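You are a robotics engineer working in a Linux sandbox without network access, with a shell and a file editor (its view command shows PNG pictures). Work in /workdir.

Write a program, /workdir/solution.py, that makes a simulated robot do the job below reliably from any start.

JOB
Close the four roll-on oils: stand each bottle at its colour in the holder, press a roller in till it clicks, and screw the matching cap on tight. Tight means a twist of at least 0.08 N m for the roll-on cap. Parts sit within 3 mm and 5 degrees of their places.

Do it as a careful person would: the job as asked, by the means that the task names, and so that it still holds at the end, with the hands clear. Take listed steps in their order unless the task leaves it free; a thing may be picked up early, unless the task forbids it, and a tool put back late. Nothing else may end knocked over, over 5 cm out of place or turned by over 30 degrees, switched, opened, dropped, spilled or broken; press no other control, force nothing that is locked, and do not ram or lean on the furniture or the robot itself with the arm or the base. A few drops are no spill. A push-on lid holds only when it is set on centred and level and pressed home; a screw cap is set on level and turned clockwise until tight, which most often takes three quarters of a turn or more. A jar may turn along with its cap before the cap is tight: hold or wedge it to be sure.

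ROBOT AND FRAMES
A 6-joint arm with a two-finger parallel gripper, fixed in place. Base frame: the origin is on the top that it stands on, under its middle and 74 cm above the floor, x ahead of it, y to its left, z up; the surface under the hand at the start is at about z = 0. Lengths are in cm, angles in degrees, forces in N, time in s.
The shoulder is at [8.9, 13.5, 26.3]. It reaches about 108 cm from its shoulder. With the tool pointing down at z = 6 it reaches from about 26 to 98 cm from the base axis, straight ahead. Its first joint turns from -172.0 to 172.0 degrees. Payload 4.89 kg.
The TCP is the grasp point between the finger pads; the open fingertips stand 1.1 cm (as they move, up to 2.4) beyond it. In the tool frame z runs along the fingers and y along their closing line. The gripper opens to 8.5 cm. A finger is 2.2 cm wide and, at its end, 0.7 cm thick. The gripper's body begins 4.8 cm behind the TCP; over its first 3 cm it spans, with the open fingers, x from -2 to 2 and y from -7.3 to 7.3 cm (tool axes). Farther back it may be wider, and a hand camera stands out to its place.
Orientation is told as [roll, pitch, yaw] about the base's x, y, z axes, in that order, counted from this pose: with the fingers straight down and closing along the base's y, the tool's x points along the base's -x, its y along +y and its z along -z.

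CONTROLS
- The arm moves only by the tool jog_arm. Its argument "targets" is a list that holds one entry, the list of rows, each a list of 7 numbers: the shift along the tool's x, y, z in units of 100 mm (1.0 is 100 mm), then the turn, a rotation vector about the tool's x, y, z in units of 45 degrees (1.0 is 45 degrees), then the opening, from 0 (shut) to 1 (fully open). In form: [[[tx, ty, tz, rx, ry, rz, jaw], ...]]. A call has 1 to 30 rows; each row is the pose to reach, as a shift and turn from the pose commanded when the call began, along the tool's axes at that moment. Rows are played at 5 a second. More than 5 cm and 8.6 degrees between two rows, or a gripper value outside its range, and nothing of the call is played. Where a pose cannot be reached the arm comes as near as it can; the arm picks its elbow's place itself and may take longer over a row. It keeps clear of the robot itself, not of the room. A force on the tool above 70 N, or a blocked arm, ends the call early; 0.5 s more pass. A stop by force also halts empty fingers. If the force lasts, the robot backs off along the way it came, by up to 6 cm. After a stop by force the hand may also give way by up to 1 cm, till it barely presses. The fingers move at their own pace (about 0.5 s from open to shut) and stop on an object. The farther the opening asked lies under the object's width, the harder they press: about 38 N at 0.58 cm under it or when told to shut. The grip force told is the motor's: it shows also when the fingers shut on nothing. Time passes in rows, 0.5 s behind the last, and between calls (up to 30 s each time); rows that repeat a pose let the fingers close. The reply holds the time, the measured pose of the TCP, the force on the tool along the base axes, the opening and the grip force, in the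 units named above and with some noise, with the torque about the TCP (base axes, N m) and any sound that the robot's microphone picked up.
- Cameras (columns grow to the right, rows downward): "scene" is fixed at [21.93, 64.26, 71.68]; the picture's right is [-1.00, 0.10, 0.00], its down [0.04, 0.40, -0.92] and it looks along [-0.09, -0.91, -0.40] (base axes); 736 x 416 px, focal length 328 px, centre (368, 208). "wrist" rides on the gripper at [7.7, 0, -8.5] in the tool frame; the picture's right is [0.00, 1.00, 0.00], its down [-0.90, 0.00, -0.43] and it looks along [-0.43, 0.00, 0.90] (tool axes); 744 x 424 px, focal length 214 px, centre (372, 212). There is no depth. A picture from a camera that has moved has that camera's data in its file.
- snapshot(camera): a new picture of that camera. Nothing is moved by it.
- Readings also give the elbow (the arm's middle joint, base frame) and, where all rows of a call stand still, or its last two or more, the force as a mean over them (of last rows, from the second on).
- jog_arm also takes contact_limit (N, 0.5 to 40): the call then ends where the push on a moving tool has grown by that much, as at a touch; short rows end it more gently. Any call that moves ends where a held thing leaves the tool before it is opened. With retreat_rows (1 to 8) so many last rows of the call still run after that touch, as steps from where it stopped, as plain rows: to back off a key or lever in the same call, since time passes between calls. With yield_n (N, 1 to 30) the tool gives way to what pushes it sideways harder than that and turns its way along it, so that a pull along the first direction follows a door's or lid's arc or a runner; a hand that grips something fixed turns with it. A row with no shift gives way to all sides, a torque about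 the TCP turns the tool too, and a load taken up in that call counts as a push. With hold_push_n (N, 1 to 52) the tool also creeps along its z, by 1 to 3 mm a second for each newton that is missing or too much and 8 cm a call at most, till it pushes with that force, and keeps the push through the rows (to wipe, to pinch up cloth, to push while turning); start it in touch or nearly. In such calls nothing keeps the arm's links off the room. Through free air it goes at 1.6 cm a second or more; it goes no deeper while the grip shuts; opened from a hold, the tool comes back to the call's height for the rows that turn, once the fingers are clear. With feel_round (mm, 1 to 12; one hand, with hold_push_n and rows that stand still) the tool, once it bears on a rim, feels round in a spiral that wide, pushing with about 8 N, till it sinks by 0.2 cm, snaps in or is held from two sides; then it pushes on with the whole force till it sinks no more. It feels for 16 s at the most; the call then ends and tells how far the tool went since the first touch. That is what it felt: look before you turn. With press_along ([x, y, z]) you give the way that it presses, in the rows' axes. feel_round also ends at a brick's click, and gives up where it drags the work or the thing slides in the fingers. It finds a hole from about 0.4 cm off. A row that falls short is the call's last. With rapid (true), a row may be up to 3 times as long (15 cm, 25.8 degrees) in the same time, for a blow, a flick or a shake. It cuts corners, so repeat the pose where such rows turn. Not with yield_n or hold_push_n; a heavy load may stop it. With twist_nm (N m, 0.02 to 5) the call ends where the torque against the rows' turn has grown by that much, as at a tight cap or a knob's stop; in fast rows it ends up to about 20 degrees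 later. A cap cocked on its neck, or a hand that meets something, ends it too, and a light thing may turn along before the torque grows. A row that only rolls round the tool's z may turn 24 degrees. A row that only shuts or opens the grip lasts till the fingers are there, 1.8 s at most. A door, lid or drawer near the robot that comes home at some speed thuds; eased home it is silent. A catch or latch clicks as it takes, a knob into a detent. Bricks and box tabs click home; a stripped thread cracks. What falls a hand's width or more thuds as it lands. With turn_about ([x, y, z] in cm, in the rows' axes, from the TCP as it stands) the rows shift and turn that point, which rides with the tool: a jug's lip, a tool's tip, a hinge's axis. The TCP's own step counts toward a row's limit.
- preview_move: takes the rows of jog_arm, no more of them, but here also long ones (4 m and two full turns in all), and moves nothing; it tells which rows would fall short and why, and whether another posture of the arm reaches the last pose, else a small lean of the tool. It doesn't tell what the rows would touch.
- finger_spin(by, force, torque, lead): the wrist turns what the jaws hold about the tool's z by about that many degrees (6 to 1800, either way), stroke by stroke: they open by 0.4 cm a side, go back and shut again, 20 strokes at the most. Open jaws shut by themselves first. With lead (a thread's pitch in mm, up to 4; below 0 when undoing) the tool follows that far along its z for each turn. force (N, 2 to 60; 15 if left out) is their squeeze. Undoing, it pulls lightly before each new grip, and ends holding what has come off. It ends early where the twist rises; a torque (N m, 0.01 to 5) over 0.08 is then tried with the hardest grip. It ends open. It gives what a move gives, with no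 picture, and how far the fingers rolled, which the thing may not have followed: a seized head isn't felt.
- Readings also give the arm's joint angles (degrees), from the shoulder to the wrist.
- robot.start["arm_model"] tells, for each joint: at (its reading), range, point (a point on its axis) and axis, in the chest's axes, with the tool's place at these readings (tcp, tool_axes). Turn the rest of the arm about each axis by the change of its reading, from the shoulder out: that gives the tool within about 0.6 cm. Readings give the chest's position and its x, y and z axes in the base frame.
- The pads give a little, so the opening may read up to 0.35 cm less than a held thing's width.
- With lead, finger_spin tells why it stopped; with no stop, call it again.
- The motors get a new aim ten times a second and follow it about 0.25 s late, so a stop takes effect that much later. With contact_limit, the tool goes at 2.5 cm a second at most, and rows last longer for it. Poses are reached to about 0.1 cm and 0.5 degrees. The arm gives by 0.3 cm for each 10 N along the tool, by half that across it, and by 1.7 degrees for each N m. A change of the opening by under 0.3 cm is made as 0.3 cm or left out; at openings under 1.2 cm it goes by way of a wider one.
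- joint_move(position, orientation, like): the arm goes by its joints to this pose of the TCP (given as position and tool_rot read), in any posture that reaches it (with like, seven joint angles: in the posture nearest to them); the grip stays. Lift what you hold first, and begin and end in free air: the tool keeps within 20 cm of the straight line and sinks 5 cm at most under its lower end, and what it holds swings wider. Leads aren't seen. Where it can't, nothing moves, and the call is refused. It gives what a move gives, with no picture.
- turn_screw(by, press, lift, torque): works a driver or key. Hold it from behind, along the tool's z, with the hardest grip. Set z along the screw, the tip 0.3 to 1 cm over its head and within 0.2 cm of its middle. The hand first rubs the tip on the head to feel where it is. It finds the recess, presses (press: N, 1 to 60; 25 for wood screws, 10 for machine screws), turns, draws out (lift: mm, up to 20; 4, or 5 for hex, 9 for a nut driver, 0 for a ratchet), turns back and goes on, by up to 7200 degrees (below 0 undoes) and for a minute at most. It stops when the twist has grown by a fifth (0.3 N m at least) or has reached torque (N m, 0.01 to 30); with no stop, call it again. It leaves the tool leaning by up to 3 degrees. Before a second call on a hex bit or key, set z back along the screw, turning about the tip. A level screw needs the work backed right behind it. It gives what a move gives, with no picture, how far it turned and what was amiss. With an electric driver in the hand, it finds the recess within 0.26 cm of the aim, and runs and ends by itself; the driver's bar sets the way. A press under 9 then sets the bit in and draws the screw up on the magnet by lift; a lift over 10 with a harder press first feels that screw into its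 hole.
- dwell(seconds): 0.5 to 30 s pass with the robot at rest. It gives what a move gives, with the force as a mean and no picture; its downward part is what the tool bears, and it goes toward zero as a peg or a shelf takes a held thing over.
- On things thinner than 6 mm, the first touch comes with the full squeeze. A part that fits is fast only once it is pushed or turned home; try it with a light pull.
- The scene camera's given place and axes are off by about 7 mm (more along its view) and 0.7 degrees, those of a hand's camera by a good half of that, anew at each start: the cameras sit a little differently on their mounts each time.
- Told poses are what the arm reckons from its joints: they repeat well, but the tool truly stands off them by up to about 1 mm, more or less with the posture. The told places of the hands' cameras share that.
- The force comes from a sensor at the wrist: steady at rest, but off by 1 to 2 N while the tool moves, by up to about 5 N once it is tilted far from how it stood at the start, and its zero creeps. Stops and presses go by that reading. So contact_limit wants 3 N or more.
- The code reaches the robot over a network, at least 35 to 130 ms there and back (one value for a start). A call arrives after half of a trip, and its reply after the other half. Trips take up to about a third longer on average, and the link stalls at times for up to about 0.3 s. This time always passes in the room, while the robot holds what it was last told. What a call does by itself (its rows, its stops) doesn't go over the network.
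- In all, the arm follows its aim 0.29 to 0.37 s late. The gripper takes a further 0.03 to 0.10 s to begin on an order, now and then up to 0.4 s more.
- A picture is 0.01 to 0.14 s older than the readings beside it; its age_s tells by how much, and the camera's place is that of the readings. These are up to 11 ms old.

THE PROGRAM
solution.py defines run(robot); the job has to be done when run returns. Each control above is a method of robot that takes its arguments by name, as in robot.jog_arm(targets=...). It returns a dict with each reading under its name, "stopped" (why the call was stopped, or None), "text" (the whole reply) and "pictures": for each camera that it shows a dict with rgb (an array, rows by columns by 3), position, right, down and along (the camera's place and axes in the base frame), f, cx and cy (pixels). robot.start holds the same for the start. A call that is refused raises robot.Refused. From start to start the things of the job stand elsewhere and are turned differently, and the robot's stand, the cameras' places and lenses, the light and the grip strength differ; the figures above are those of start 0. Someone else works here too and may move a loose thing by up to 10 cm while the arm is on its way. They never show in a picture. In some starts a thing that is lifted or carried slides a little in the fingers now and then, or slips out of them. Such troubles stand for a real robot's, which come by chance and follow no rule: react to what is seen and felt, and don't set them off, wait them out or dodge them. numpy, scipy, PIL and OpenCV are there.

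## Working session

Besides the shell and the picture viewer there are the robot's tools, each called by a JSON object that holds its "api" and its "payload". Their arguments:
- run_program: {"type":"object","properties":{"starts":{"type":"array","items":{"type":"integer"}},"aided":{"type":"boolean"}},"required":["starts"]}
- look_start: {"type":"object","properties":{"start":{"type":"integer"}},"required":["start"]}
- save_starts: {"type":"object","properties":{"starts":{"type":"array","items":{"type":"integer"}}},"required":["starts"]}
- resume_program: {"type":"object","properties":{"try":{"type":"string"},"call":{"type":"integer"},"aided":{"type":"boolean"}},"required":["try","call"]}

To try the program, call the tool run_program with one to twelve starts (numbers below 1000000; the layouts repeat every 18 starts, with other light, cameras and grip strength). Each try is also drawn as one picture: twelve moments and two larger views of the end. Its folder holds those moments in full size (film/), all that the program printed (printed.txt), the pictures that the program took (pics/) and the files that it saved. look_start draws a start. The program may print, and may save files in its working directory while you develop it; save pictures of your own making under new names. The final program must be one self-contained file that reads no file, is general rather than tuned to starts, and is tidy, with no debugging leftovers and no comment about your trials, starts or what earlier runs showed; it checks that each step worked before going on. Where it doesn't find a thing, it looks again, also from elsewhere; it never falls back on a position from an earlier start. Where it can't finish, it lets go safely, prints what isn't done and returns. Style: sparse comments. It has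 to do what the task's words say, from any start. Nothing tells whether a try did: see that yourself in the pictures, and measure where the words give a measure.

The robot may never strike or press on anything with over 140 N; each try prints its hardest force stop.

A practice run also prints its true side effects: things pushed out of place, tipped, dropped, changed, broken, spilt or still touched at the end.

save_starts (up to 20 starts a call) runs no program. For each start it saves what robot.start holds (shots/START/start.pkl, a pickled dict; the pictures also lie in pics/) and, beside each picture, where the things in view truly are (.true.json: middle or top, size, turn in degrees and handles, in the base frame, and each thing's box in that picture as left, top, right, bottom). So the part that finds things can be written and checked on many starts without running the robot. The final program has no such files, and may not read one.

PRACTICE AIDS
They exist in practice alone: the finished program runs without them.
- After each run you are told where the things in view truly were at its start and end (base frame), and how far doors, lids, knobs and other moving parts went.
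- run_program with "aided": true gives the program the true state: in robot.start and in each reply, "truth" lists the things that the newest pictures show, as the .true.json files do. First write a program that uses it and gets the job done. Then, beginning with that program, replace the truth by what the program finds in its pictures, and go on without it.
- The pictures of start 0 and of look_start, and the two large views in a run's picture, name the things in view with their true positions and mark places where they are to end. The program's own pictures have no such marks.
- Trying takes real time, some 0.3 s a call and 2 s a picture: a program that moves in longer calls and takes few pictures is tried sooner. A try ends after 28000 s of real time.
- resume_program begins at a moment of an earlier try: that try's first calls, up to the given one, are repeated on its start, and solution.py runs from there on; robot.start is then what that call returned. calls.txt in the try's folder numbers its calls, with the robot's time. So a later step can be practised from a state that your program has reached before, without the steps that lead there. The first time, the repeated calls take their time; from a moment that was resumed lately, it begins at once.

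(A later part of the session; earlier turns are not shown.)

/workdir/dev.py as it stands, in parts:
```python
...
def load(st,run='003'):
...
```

View /workdir/start0/pics/000_scene.png

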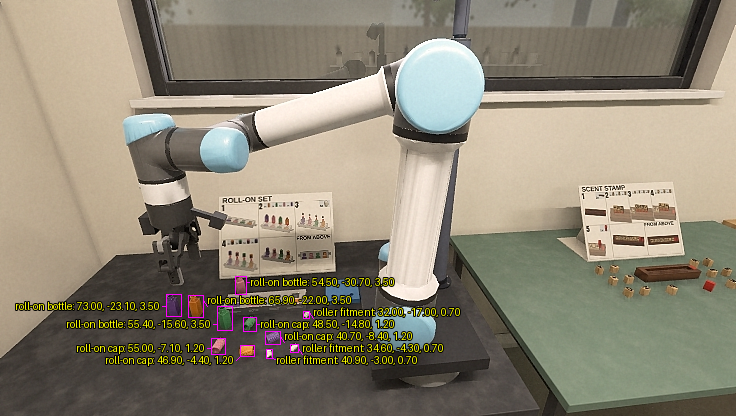

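```bash
cd /workdir && cat runs/006_start0/printed.txt | cut -c1-330 | sed -n '140,170p;255,400p'
```

```text
    > close_on roller[56.96 -14.69 1.10] y-9 t0 r0.98 Grip(-22,0,1.4)
      gap 1.37 force 29.5 load roller[-0.03 0.00 2.38] y0 t-0 r0.98
    = True
  > insert orange
    #128 look held roller[35.68 -24.21 10.19] y-90 t0 r0.98 TRUE-est [0.02 0.01 0.01] tilt 2
    > aim view orange
      = [35.65 -24.14 0.00]
    > line_up [35.65 -24.14 0.00] 7.85 -90.11
      foot [35.65 -24.14 7.89] lean 0.30
    #131 jog_arm {'contact_limit': 4.0} [35.65, -24.14, 10.51] [0.3, 0.4, 1.8] 1.37 stopped in row 6: the force on the tool changed by as much as was aske []
    foot [35.66 -24.15 7.03] lean 0.40
  > press_roller
    #132 jog_arm {'hold_push_n': 28} [35.68, -24.18, 10.12] [-1.1, 3.9, 26.7] 1.37 None ['mean force: [-1.28, 4.0, 21.62]', 'heard: snap']
    #133 jog_arm {'hold_push_n': 1.5} [35.66, -24.19, 10.15] [0.0, 0.2, 0.6] 1.37 None ['mean force: [0.12, 0.9, 5.35]']
  > sits roller orange
    #137 look 
    = roller[35.68 -24.10 8.11] y-0 t0 r0.76 TRUE-est [0.02 0.10 -0.11] tilt 0
> fit roller green
  > pick roller[37.70 -34.98 0.75] y164 t97 r0.95 Grip(0,0,1.4)
    > hover roller[37.70 -34.98 0.75] y164 t97 r0.95 Grip(0,0,1.4)
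      #139 look 
      = roller[37.77 -34.91 0.75] y164 t97 r0.84 TRUE-est [-0.07 0.11 0.05] tilt 97
    > close_on roller[37.77 -34.91 0.75] y164 t97 r0.84 Grip(0,0,1.4)
      gap 1.52 force 35.3 load roller[0.00 -0.00 1.86] y0 t97 r0.84
    = True
  > set_aside
    > put roller[57.00 -14.64 0.75] y-6 t97 r0.84
  > pick roller[57.00 -14.64 0.75] y-6 t97 r0.84 Grip(0,60,1.4)
    > hover roller[57.00 -14.64 0.75] y-6 t97 r0.84 Grip(0,60,1.4)
      #152 look 
      = roller[57.14 -14.67 0.75] y-8 t97 r0.92 TRUE-est [0.06 0.07 0.05] tilt 97
      gap 1.33 force 29.7 load roller[-0.46 -0.00 2.51] y0 t37 r0.93
    = True
  > put roller[57.12 -14.80 1.10] y-8 t0 r0.93
    #247 jog_arm {'contact_limit': 3.0} [55.31, -14.54, 2.94] [0.8, -0.5, 0.7] 1.33 stopped in row 7: the force on the tool changed by as much as was aske []
  > pick roller[57.12 -14.80 1.10] y-8 t0 r0.93 Grip(-22,0,1.4)
    > hover roller[57.12 -14.80 1.10] y-8 t0 r0.93 Grip(-22,0,1.4)
      #252 look 
      = roller[57.18 -14.99 1.10] y-8 t0 r0.97 TRUE-est [0.02 0.09 0.00] tilt 0
    > close_on roller[57.18 -14.99 1.10] y-8 t0 r0.97 Grip(-22,0,1.4)
      gap 1.33 force 28.9 load roller[0.01 0.00 2.33] y0 t0 r0.97
    = True
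  > insert purple
    #259 look held roller[54.26 -24.18 10.18] y-90 t-0 r0.97 TRUE-est [0.04 0.08 0.02] tilt 0
    > aim view purple
      = [54.25 -24.11 0.00]
    > line_up [54.25 -24.11 0.00] 7.85 -90.11
      foot [54.24 -24.11 7.85] lean -0.10
    #261 jog_arm {'contact_limit': 4.0} [54.3, -24.1, 10.44] [-0.4, 0.4, 1.1] 1.33 stopped in row 6: the force on the tool changed by as much as was aske []
    foot [54.31 -24.10 7.01] lean -0.10
  > press_roller
    #262 jog_arm {'hold_push_n': 28} [54.39, -24.18, 10.12] [-3.2, 4.1, 27.3] 1.33 None ['mean force: [-2.71, 3.76, 22.19]', 'heard: snap']
    #263 jog_arm {'hold_push_n': 1.5} [54.34, -24.15, 10.15] [-0.3, 0.0, 1.2] 1.33 None ['mean force: [-0.4, 0.75, 5.35]']
  > sits roller purple
    #267 look 
    = roller[54.28 -24.14 8.03] y-0 t0 r0.94 TRUE-est [0.02 0.14 -0.03] tilt 0
> fit cap orange
  > pick orange cap[46.89 -4.56 1.20] y0 t90 r0.90 Grip(0,0,1.4)
    > hover orange cap[46.89 -4.56 1.20] y0 t90 r0.90 Grip(0,0,1.4)
      #269 look 
      = orange cap[46.83 -4.51 1.20] y180 t90 r0.94 TRUE-est [0.07 0.11 0.00] tilt 90
    > close_on orange cap[46.83 -4.51 1.20] y180 t90 r0.94 Grip(180,0,1.4)
      gap 2.32 force 30.5 load orange cap[0.05 -0.00 1.44] y180 t90 r0.94
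    = True
  > set_aside
    > put orange cap[57.00 -14.64 1.20] y-6 t90 r0.94
      #277 jog_arm {'contact_limit': 3.0} [56.85, -14.72, 2.6] [-0.1, 0.3, 0.9] 2.32 stopped in row 7: the force on the tool changed by as much as was aske []
  > pick orange cap[57.00 -14.64 1.20] y-6 t90 r0.94 Grip(0,55,1.4)
    > hover orange cap[57.00 -14.64 1.20] y-6 t90 r0.94 Grip(0,55,1.4)
      #283 look 
      = orange cap[56.88 -15.35 1.20] y-6 t90 r0.83 TRUE-est [-0.08 0.15 0.00] tilt 90
    > close_on orange cap[56.88 -15.35 1.20] y-6 t90 r0.83 Grip(0,55,1.4)
      gap 2.28 force 36.9 load orange cap[-0.29 0.00 1.86] y0 t35 r0.83
    = True
  > put orange cap[56.81 -15.38 1.65] y-6 t0 r0.83
    #290 jog_arm {'contact_limit': 3.0} [55.52, -15.27, 3.12] [1.0, -0.5, 0.5] 2.28 stopped in row 7: the force on the tool changed by as much as was aske []
  > pick orange cap[56.81 -15.38 1.65] y-6 t0 r0.83 Grip(-25,0,1.4)
    > hover orange cap[56.81 -15.38 1.65] y-6 t0 r0.83 Grip(-25,0,1.4)
      #294 look 
      = orange cap[56.72 -15.55 1.65] y-6 t180 r0.98 TRUE-est [-0.02 0.15 0.05] tilt 180
    = False
  > pick orange cap[56.72 -15.55 1.65] y-6 t180 r0.98 Grip(0,50,1.4)
    > hover orange cap[56.72 -15.55 1.65] y-6 t180 r0.98 Grip(0,50,1.4)
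      #296 look 
      = orange cap[56.73 -15.52 1.65] y-6 t180 r0.97 TRUE-est [-0.03 0.12 0.05] tilt 180
    > close_on orange cap[56.73 -15.52 1.65] y-6 t180 r0.97 Grip(0,50,1.4)
      gap 2.28 force 30.9 load orange cap[0.00 -0.00 2.48] y0 t130 r0.97
    = True
  > put orange cap[56.59 -15.50 1.20] y-6 t90 r0.97
    #303 jog_arm {'contact_limit': 3.0} [55.02, -15.33, 3.11] [0.8, -0.9, 0.5] 2.28 stopped in row 7: the force on the tool changed by as much as was aske []
  > pick orange cap[56.59 -15.50 1.20] y-6 t90 r0.97 Grip(0,55,1.4)
    > hover orange cap[56.59 -15.50 1.20] y-6 t90 r0.97 Grip(0,55,1.4)
      #308 look 
      = orange cap[56.73 -15.66 1.20] y-7 t90 r0.94 TRUE-est [-0.13 0.16 -0.10] tilt 90
    > close_on orange cap[56.73 -15.66 1.20] y-7 t90 r0.94 Grip(0,55,1.4)
      gap 2.28 force 30.4 load orange cap[-0.21 0.00 1.86] y0 t35 r0.94
    = True
  > put orange cap[56.75 -15.64 1.65] y-7 t0 r0.94
    #315 jog_arm {'contact_limit': 3.0} [55.57, -15.48, 3.18] [0.7, -1.2, 0.9] 2.28 stopped in row 7: the force on the tool changed by as much as was aske []
  > pick orange cap[56.75 -15.64 1.65] y-7 t0 r0.94 Grip(-25,0,1.4)
    > hover orange cap[56.75 -15.64 1.65] y-7 t0 r0.94 Grip(-25,0,1.4)
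      #319 look 
      = orange cap[56.79 -15.77 1.65] y-7 t0 r0.97 TRUE-est [0.01 0.17 0.05] tilt 0
    > close_on orange cap[56.79 -15.77 1.65] y-7 t0 r0.97 Grip(-25,0,1.4)
      gap 2.32 force 30.6 load orange cap[0.01 -0.00 2.07] y0 t-0 r0.97
    = True
  > insert orange
    #326 look held orange cap[35.68 -24.01 12.35] y-90 t0 r0.97 TRUE-est [0.02 0.01 0.05] tilt 0
    > aim view orange
      = [35.64 -24.10 0.00]
    > line_up [35.64 -24.10 0.00] 9.45 -90.11
      foot [35.66 -24.12 9.48] lean 0.40
    > line_up [35.64 -24.10 0.00] 8.00 -90.11
      foot [35.64 -24.10 7.98] lean 0.10
    #331 jog_arm {'contact_limit': 4.0} [35.67, -24.08, 10.39] [0.2, 0.0, 1.2] 2.32 stopped in row 7: the force on the tool changed by as much as was aske []
    foot [35.66 -24.08 6.67] lean 0.10
  > screw_cap
    #332 jog_arm {'hold_push_n': 4} [35.64, -24.08, 10.39] [2.1, 0.0, 3.6] 2.32 None ['mean force: [1.68, 0.13, 3.19]']
    #333 finger_spin {'by': 540, 'force': 15, 'torque': 0.12, 'lead': 2.5} [35.7, -24.03, 9.87] [-0.1, -0.3, 0.4] 3.5 the twist at the wrist rose to the torque asked for ['mean force: [0.02, -0.29, 0.25]', 'fingers rolled: 495.0', 'strokes: 6']
  > sits cap orange
    #336 look 
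    = orange cap[35.68 -24.10 8.03] y-0 t0 r0.81 TRUE-est [0.02 0.10 -0.13] tilt 0
> fit cap purple
  > pick purple cap[40.77 -8.53 1.20] y29 t90 r0.88 Grip(0,0,1.4)
    > hover purple cap[40.77 -8.53 1.20] y29 t90 r0.88 Grip(0,0,1.4)
      #338 look 
      = purple cap[40.73 -8.48 1.20] y30 t90 r0.92 TRUE-est [-0.03 0.08 0.00] tilt 90
    > close_on purple cap[40.73 -8.48 1.20] y30 t90 r0.92 Grip(0,0,1.4)
      gap 2.36 force 31.4 load purple cap[0.11 -0.00 1.47] y0 t90 r0.92
    = True
  > set_aside
    > put purple cap[60.00 -14.65 1.20] y-29 t90 r0.92
      #345 jog_arm {'contact_limit': 3.0} [60.04, -14.73, 2.67] [0.2, -0.3, 1.4] 2.36 stopped in row 8: the force on the tool changed by as much as was aske []
  > pick purple cap[60.00 -14.65 1.20] y-29 t90 r0.92 Grip(0,55,1.4)
    > hover purple cap[60.00 -14.65 1.20] y-29 t90 r0.92 Grip(0,55,1.4)
      #350 look 
      = purple cap[59.94 -15.11 1.20] y-30 t90 r0.95 TRUE-est [-0.04 0.11 0.00] tilt 90
    > close_on purple cap[59.94 -15.11 1.20] y-30 t90 r0.95 Grip(0,55,1.4)
      gap 2.28 force 37.4 load purple cap[-0.31 -0.00 1.83] y0 t35 r0.95
    = True
  > put purple cap[59.97 -15.12 1.65] y-30 t0 r0.95
    #357 jog_arm {'contact_limit': 3.0} [58.85, -14.45, 3.14] [0.8, -1.8, 1.8] 2.28 stopped in row 7: the force on the tool changed by as much as was aske []
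  > pick purple cap[59.97 -15.12 1.65] y-30 t0 r0.95 Grip(0,0,1.4)
    > hover purple cap[59.97 -15.12 1.65] y-30 t0 r0.95 Grip(0,0,1.4)
      #361 look 
      = purple cap[60.07 -15.27 1.65] y-30 t0 r0.98 TRUE-est [0.03 0.17 0.05] tilt 0
    > close_on purple cap[60.07 -15.27 1.65] y-30 t0 r0.98 Grip(0,0,1.4)
      gap 2.28 force 30.3 load purple cap[0.00 0.00 2.08] y0 t-0 r0.98
    = True
  > insert purple
    #368 look held purple cap[54.22 -24.18 12.24] y-90 t-0 r0.98 TRUE-est [-0.02 0.08 0.06] tilt 0
    > aim view purple
      = [54.25 -24.13 0.00]
    > line_up [54.25 -24.13 0.00] 9.45 -90.11
      foot [54.34 -24.12 9.47] lean 0.30
    > line_up [54.25 -24.13 0.00] 8.00 -90.11
      foot [54.26 -24.14 8.04] lean 0.40
    #377 jog_arm {'contact_limit': 4.0} [54.27, -24.14, 10.41] [0.2, 0.0, 1.3] 2.28 stopped in row 7: the force on the tool changed by as much as was aske []
    foot [54.28 -24.12 6.68] lean 0.30
  > screw_cap
    #378 jog_arm {'hold_push_n': 4} [54.28, -24.14, 10.4] [0.2, 0.6, 3.7] 2.28 None ['mean force: [-0.04, 0.43, 3.41]']
    #379 finger_spin {'by': 540, 'force': 15, 'torque': 0.12, 'lead': 2.5} [54.27, -23.98, 9.89] [0.0, 0.1, 0.5] 3.5 the twist at the wrist rose to the torque asked for ['mean force: [0.03, -0.02, 0.46]', 'fingers rolled: 500.0', 'strokes: 6']
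  > sits cap purple
    #382 look 
    = purple cap[54.28 -24.14 7.85] y-0 t0 r0.61 TRUE-est [0.02 0.14 0.05] tilt 0
> fit cap green
  > pick green cap[48.48 -14.94 1.20] y72 t90 r0.92 Grip(180,0,1.4)
    > hover green cap[48.48 -14.94 1.20] y72 t90 r0.92 Grip(180,0,1.4)
      #384 look 
      = green cap[48.45 -14.91 1.20] y72 t90 r0.96 TRUE-est [0.05 0.11 0.00] tilt 90
    > close_on green cap[48.45 -14.91 1.20] y72 t90 r0.96 Grip(180,0,1.4)
      gap 2.32 force 30.7 load green cap[-0.05 0.00 1.41] y-180 t90 r0.96
    = True
  > set_aside
    > put green cap[45.00 -11.62 1.20] y-11 t90 r0.96
      #391 jog_arm {'contact_limit': 3.0} [45.04, -11.67, 2.59] [-0.1, 0.1, 1.1] 2.32 stopped in row 7: the force on the tool changed by as much as was aske []
  > pick green cap[45.00 -11.62 1.20] y-11 t90 r0.96 Grip(0,55,1.4)
```

```bash
cd /workdir && python t14.py 2>&1 | cut -c1-200 | head -30; tail -22 runs/006_start1/printed.txt | cut -c1-220; python - <<'E'
import pickle
out=pickle.load(open('/workdir/runs/008_start0/prev.pkl','rb'))
import collections,re
c=collections.Counter(re.sub(r'[-\d.]+','N',t)[:260] for p,t in out)
for k,v in c.most_common(8): print(v,k)
E
cat src/z_x.py
```

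```text
637 152
[(np.int64(25), np.float64(-12.5), np.float64(-13.5), np.float64(13.5)), (np.int64(25), np.float64(-12.0), np.float64(-14.0), np.float64(13.0)), (np.int64(25), np.float64(-12.0), np.float64(-13.0), np
True mast 14.1 span 25.7 out 25.1 stand 14.9 swing -107 [  8. -48.  16. -96. -30.] 's body; short by 0.5 cm and 1.0 degrees
True mast 14.9 span 46.7 out 46.7 stand 22.1 swing -109 [  0. -58.   3.   9.   0.] bot's body; short by 5.7 cm and 0.0 degr
True mast 14.6 span 31.4 out 9.4 stand 20.9 swing -126 [  6. -24.  32.  -9.   0.] bot's body; short by 3.9 cm and 0.0 degr
False mast 12.9 span 16.5 out 14.2 stand 8.7 swing -116 [ 15. -37.  16. -51. -30.] 
False mast 13.4 span 40.6 out 35.9 stand 27.2 swing -109 [  -1.  -51.   24. -147.  -15.] 
True mast 18.7 span 40.7 out 40.2 stand 13.7 swing -104 [  -3.  -61.    6. -136.  -38.] bot's body; short by 2.7 cm and 5.0 degr
True mast 16.7 span 20.0 out 17.0 stand 0.3 swing -100 [ 18. -42.   3. -77. -38.] 's body; short by 1.1 cm and 2.0 degrees
True mast 17.6 span 61.0 out 61.0 stand 21.3 swing -115 [  -2.  -47.    3. -113.   58.] bot's body; short by 10.6 cm and 30.0 de
False mast 11.9 span 40.0 out 37.1 stand 19.3 swing -113 [  5. -46.  16.  22. -15.] 
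True mast 29.7 span 26.4 out 24.3 stand 0.5 swing -68 [ 42. -34.   3. -39. -38.] 's body; short by 0.7 cm and 1.0 degrees
True mast 15.1 span 65.7 out 64.8 stand 27.6 swing -115 [   1.  -53.   16. -130.   58.] bot's body; short by 3.3 cm and 25.0 deg
True mast 21.2 span 71.1 out 70.9 stand 31.3 swing -110 [  -2.  -56.   10. -104.   58.] bot's body; short by 6.8 cm and 29.0 deg
True mast 15.2 span 36.8 out 36.0 stand 8.4 swing -113 [  -4.  -57.    3. -116.  -30.] bot's body; short by 7.4 cm and 11.0 deg
False mast 12.6 span 36.4 out 33.6 stand 18.0 swing -112 [   9.  -45.   16. -180.   15.] 
False mast 11.8 span 43.4 out 37.5 stand 25.9 swing -114 [  -1.  -49.   24. -132.    0.] 
True mast 18.1 span 66.6 out 66.4 stand 26.8 swing -113 [  -1.  -52.   10. -114.   58.] bot's body; short by 6.5 cm and 29.0 deg
False mast 12.0 span 32.8 out 31.9 stand 15.2 swing -113 [  2. -44.  10.  32.   0.] 
False mast 12.4 span 31.8 out 30.6 stand 12.3 swing -112 [  9. -42.  10.   9. -15.] 
True mast 27.9 span 16.0 out 11.8 stand 0.0 swing -45 [ 39. -16.   3. -51. -38.] 's body; short by 3.2 cm and 4.0 degrees
False mast 15.7 span 16.4 out 14.4 stand -0.4 swing -104 [ 13. -27.  10. -30.   0.] 
True mast 19.6 span 20.0 out 16.9 stand 0.1 swing -90 [  16.  -39.    3. -104.  -38.] 's body; short by 1.1 cm and 2.0 degrees
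True mast 13.6 span 44.7 out 44.6 stand 22.9 swing -109 [  1. -56.   6.  48.   0.] bot's body; short by 1.6 cm and 0.0 degr
True mast 17.9 span 16.6 out 9.8 stand 12.6 swing -100 [   2.  -26.   24. -163.  -38.] bot's body; short by 5.7 cm and 10.0 deg
True mast 14.1 span 15.1 out 10.6 stand 14.0 swing -122 [   3.  -37.   24. -107.  -38.] bot's body; short by 2.7 cm and 6.0 degr
False mast 18.1 span 14.8 out 12.5 stand -0.7 swing -95 [ 17. -24.  10. -99.   0.] 
False mast 13.3 span 37.5 out 36.6 stand 18.8 swing -109 [  4. -48.  10.  -1.   0.] 
True mast 15.5 span 48.8 out 48.8 stand 23.7 swing -109 [ -0. -60.   3. -83.   0.] bot's body; short by 6.4 cm and 0.0 degr
True mast 14.4 span 16.5 out 16.5 stand 4.6 swing -106 [   2.  -36.   10. -142.  -30.] 's body; short by 11.5 cm and 17.0 degre
  File "solution.py", line 968, in move
    raise Trouble(f"the arm did not get there ({stopped or 'it fell short'})")
<run_path>.Trouble: the arm did not get there (it fell short)

During handling of the above exception, another exception occurred:

Traceback (most recent call last):
  File "solution.py", line 1429, in run
    job.work()
    ~~~~~~~~^^
  File "solution.py", line 1366, in work
    self.recover()
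    ~~~~~~~~~~~~^^
  File "solution.py", line 1410, in wrapped
    r = fn(self, *a, **k)
  File "solution.py", line 1350, in recover
    hand.move(raised(arm.pose(), max(13.0 - arm.position[2], 4.0)), step=1.5)
    ~~~~~~~~~^^^^^^^^^^^^^^^^^^^^^^^^^^^^^^^^^^^^^^^^^^^^^^^^^^^^^^^^^^^^^^^^
  File "solution.py", line 968, in move
    raise Trouble(f"the arm did not get there ({stopped or 'it fell short'})")
<run_path>.Trouble: the arm did not get there (it fell short)
END {'bottle': 3, 'roller': 0, 'cap': 0} time 194.9 cpu 5 calls 117 pics 32
495 every row is in reach
99 would fall short: row N (row N: the arm would meet the robot's body; short by N cm and N degrees; no clear posture reaches the last pose from here; it does with the tool turned by [N, N, N] degrees about the base axes)
64 would fall short: row N, N, N (row N: joint N at its end (N is at the shoulder); short by N cm and N degrees; another posture of the arm reaches the last pose)
38 would fall short: row N, N (row N: the arm would meet the robot's body; short by N cm and N degrees; no clear posture reaches the last pose from here; it does with the tool turned by [N, N, N] degrees about the base axes)
23 would fall short: row N, N, N, N (row N: the arm would meet the robot's body; short by N cm and N degrees; no clear posture reaches the last pose from here; it does with the tool turned by [N, N, N] degrees about the base axes)
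22 would fall short: row N, N (row N: the arm would meet the robot's body; short by N cm and N degrees; another posture of the arm reaches the last pose)
22 would fall short: row N (row N: the arm would meet the robot's body; short by N cm and N degrees; another posture of the arm reaches the last pose)
21 would fall short: row N, N, N (row N: joint N at its end (N is at the shoulder); short by N cm and N degrees; no clear posture reaches the last pose from here; it does with the tool turned by [N, N, N] degrees about the base axes)
def run(robot):
    st = pickle_start(robot); arm = Arm(robot)
    def say(t): print(t, arm.pose().round(2), [l for l in arm.reply['text'].split('\n') if 'reach' in l], [k for k in arm.reply if k not in st])
    say('start')
    g = arm.pose(arm.position + [8, -2, 3]); arm.follow([g]); say('away'); print(g.round(2))
    arm.follow([g]); say('again')
    g = arm.pose(arm.position + [-12, 2, -3]); arm.follow([g]); say('into'); print(g.round(2))
    arm.note(robot.joint_move(position=arm.reply['position'], orientation=arm.reply['tool_rot'], like=arm.reply['joint angles'])); say('sync')
    g = arm.pose(arm.position + [8, -2, 3]); arm.follow([g]); say('away'); print(g.round(2))
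def pickle_start(robot):
    robot.start['arm_model'] = robot.start.get('arm_model') or {'point': [[6.0, 0.0, 0.0]], 'axis': [[0.0, 0.0, 1.0], [0.2081, 0.9781, 0.0]], 'tcp': [52.31, 3.85, 7.52]}
    return ['stopped','text','time_s','position','tool_rot','ft_force','wrist_torque','finger_gap','finger_force','joint angles','elbow','chest position','chest axes','pictures']
```

```bash
cd /workdir && python layouts.py
```

```text
(no output)
```

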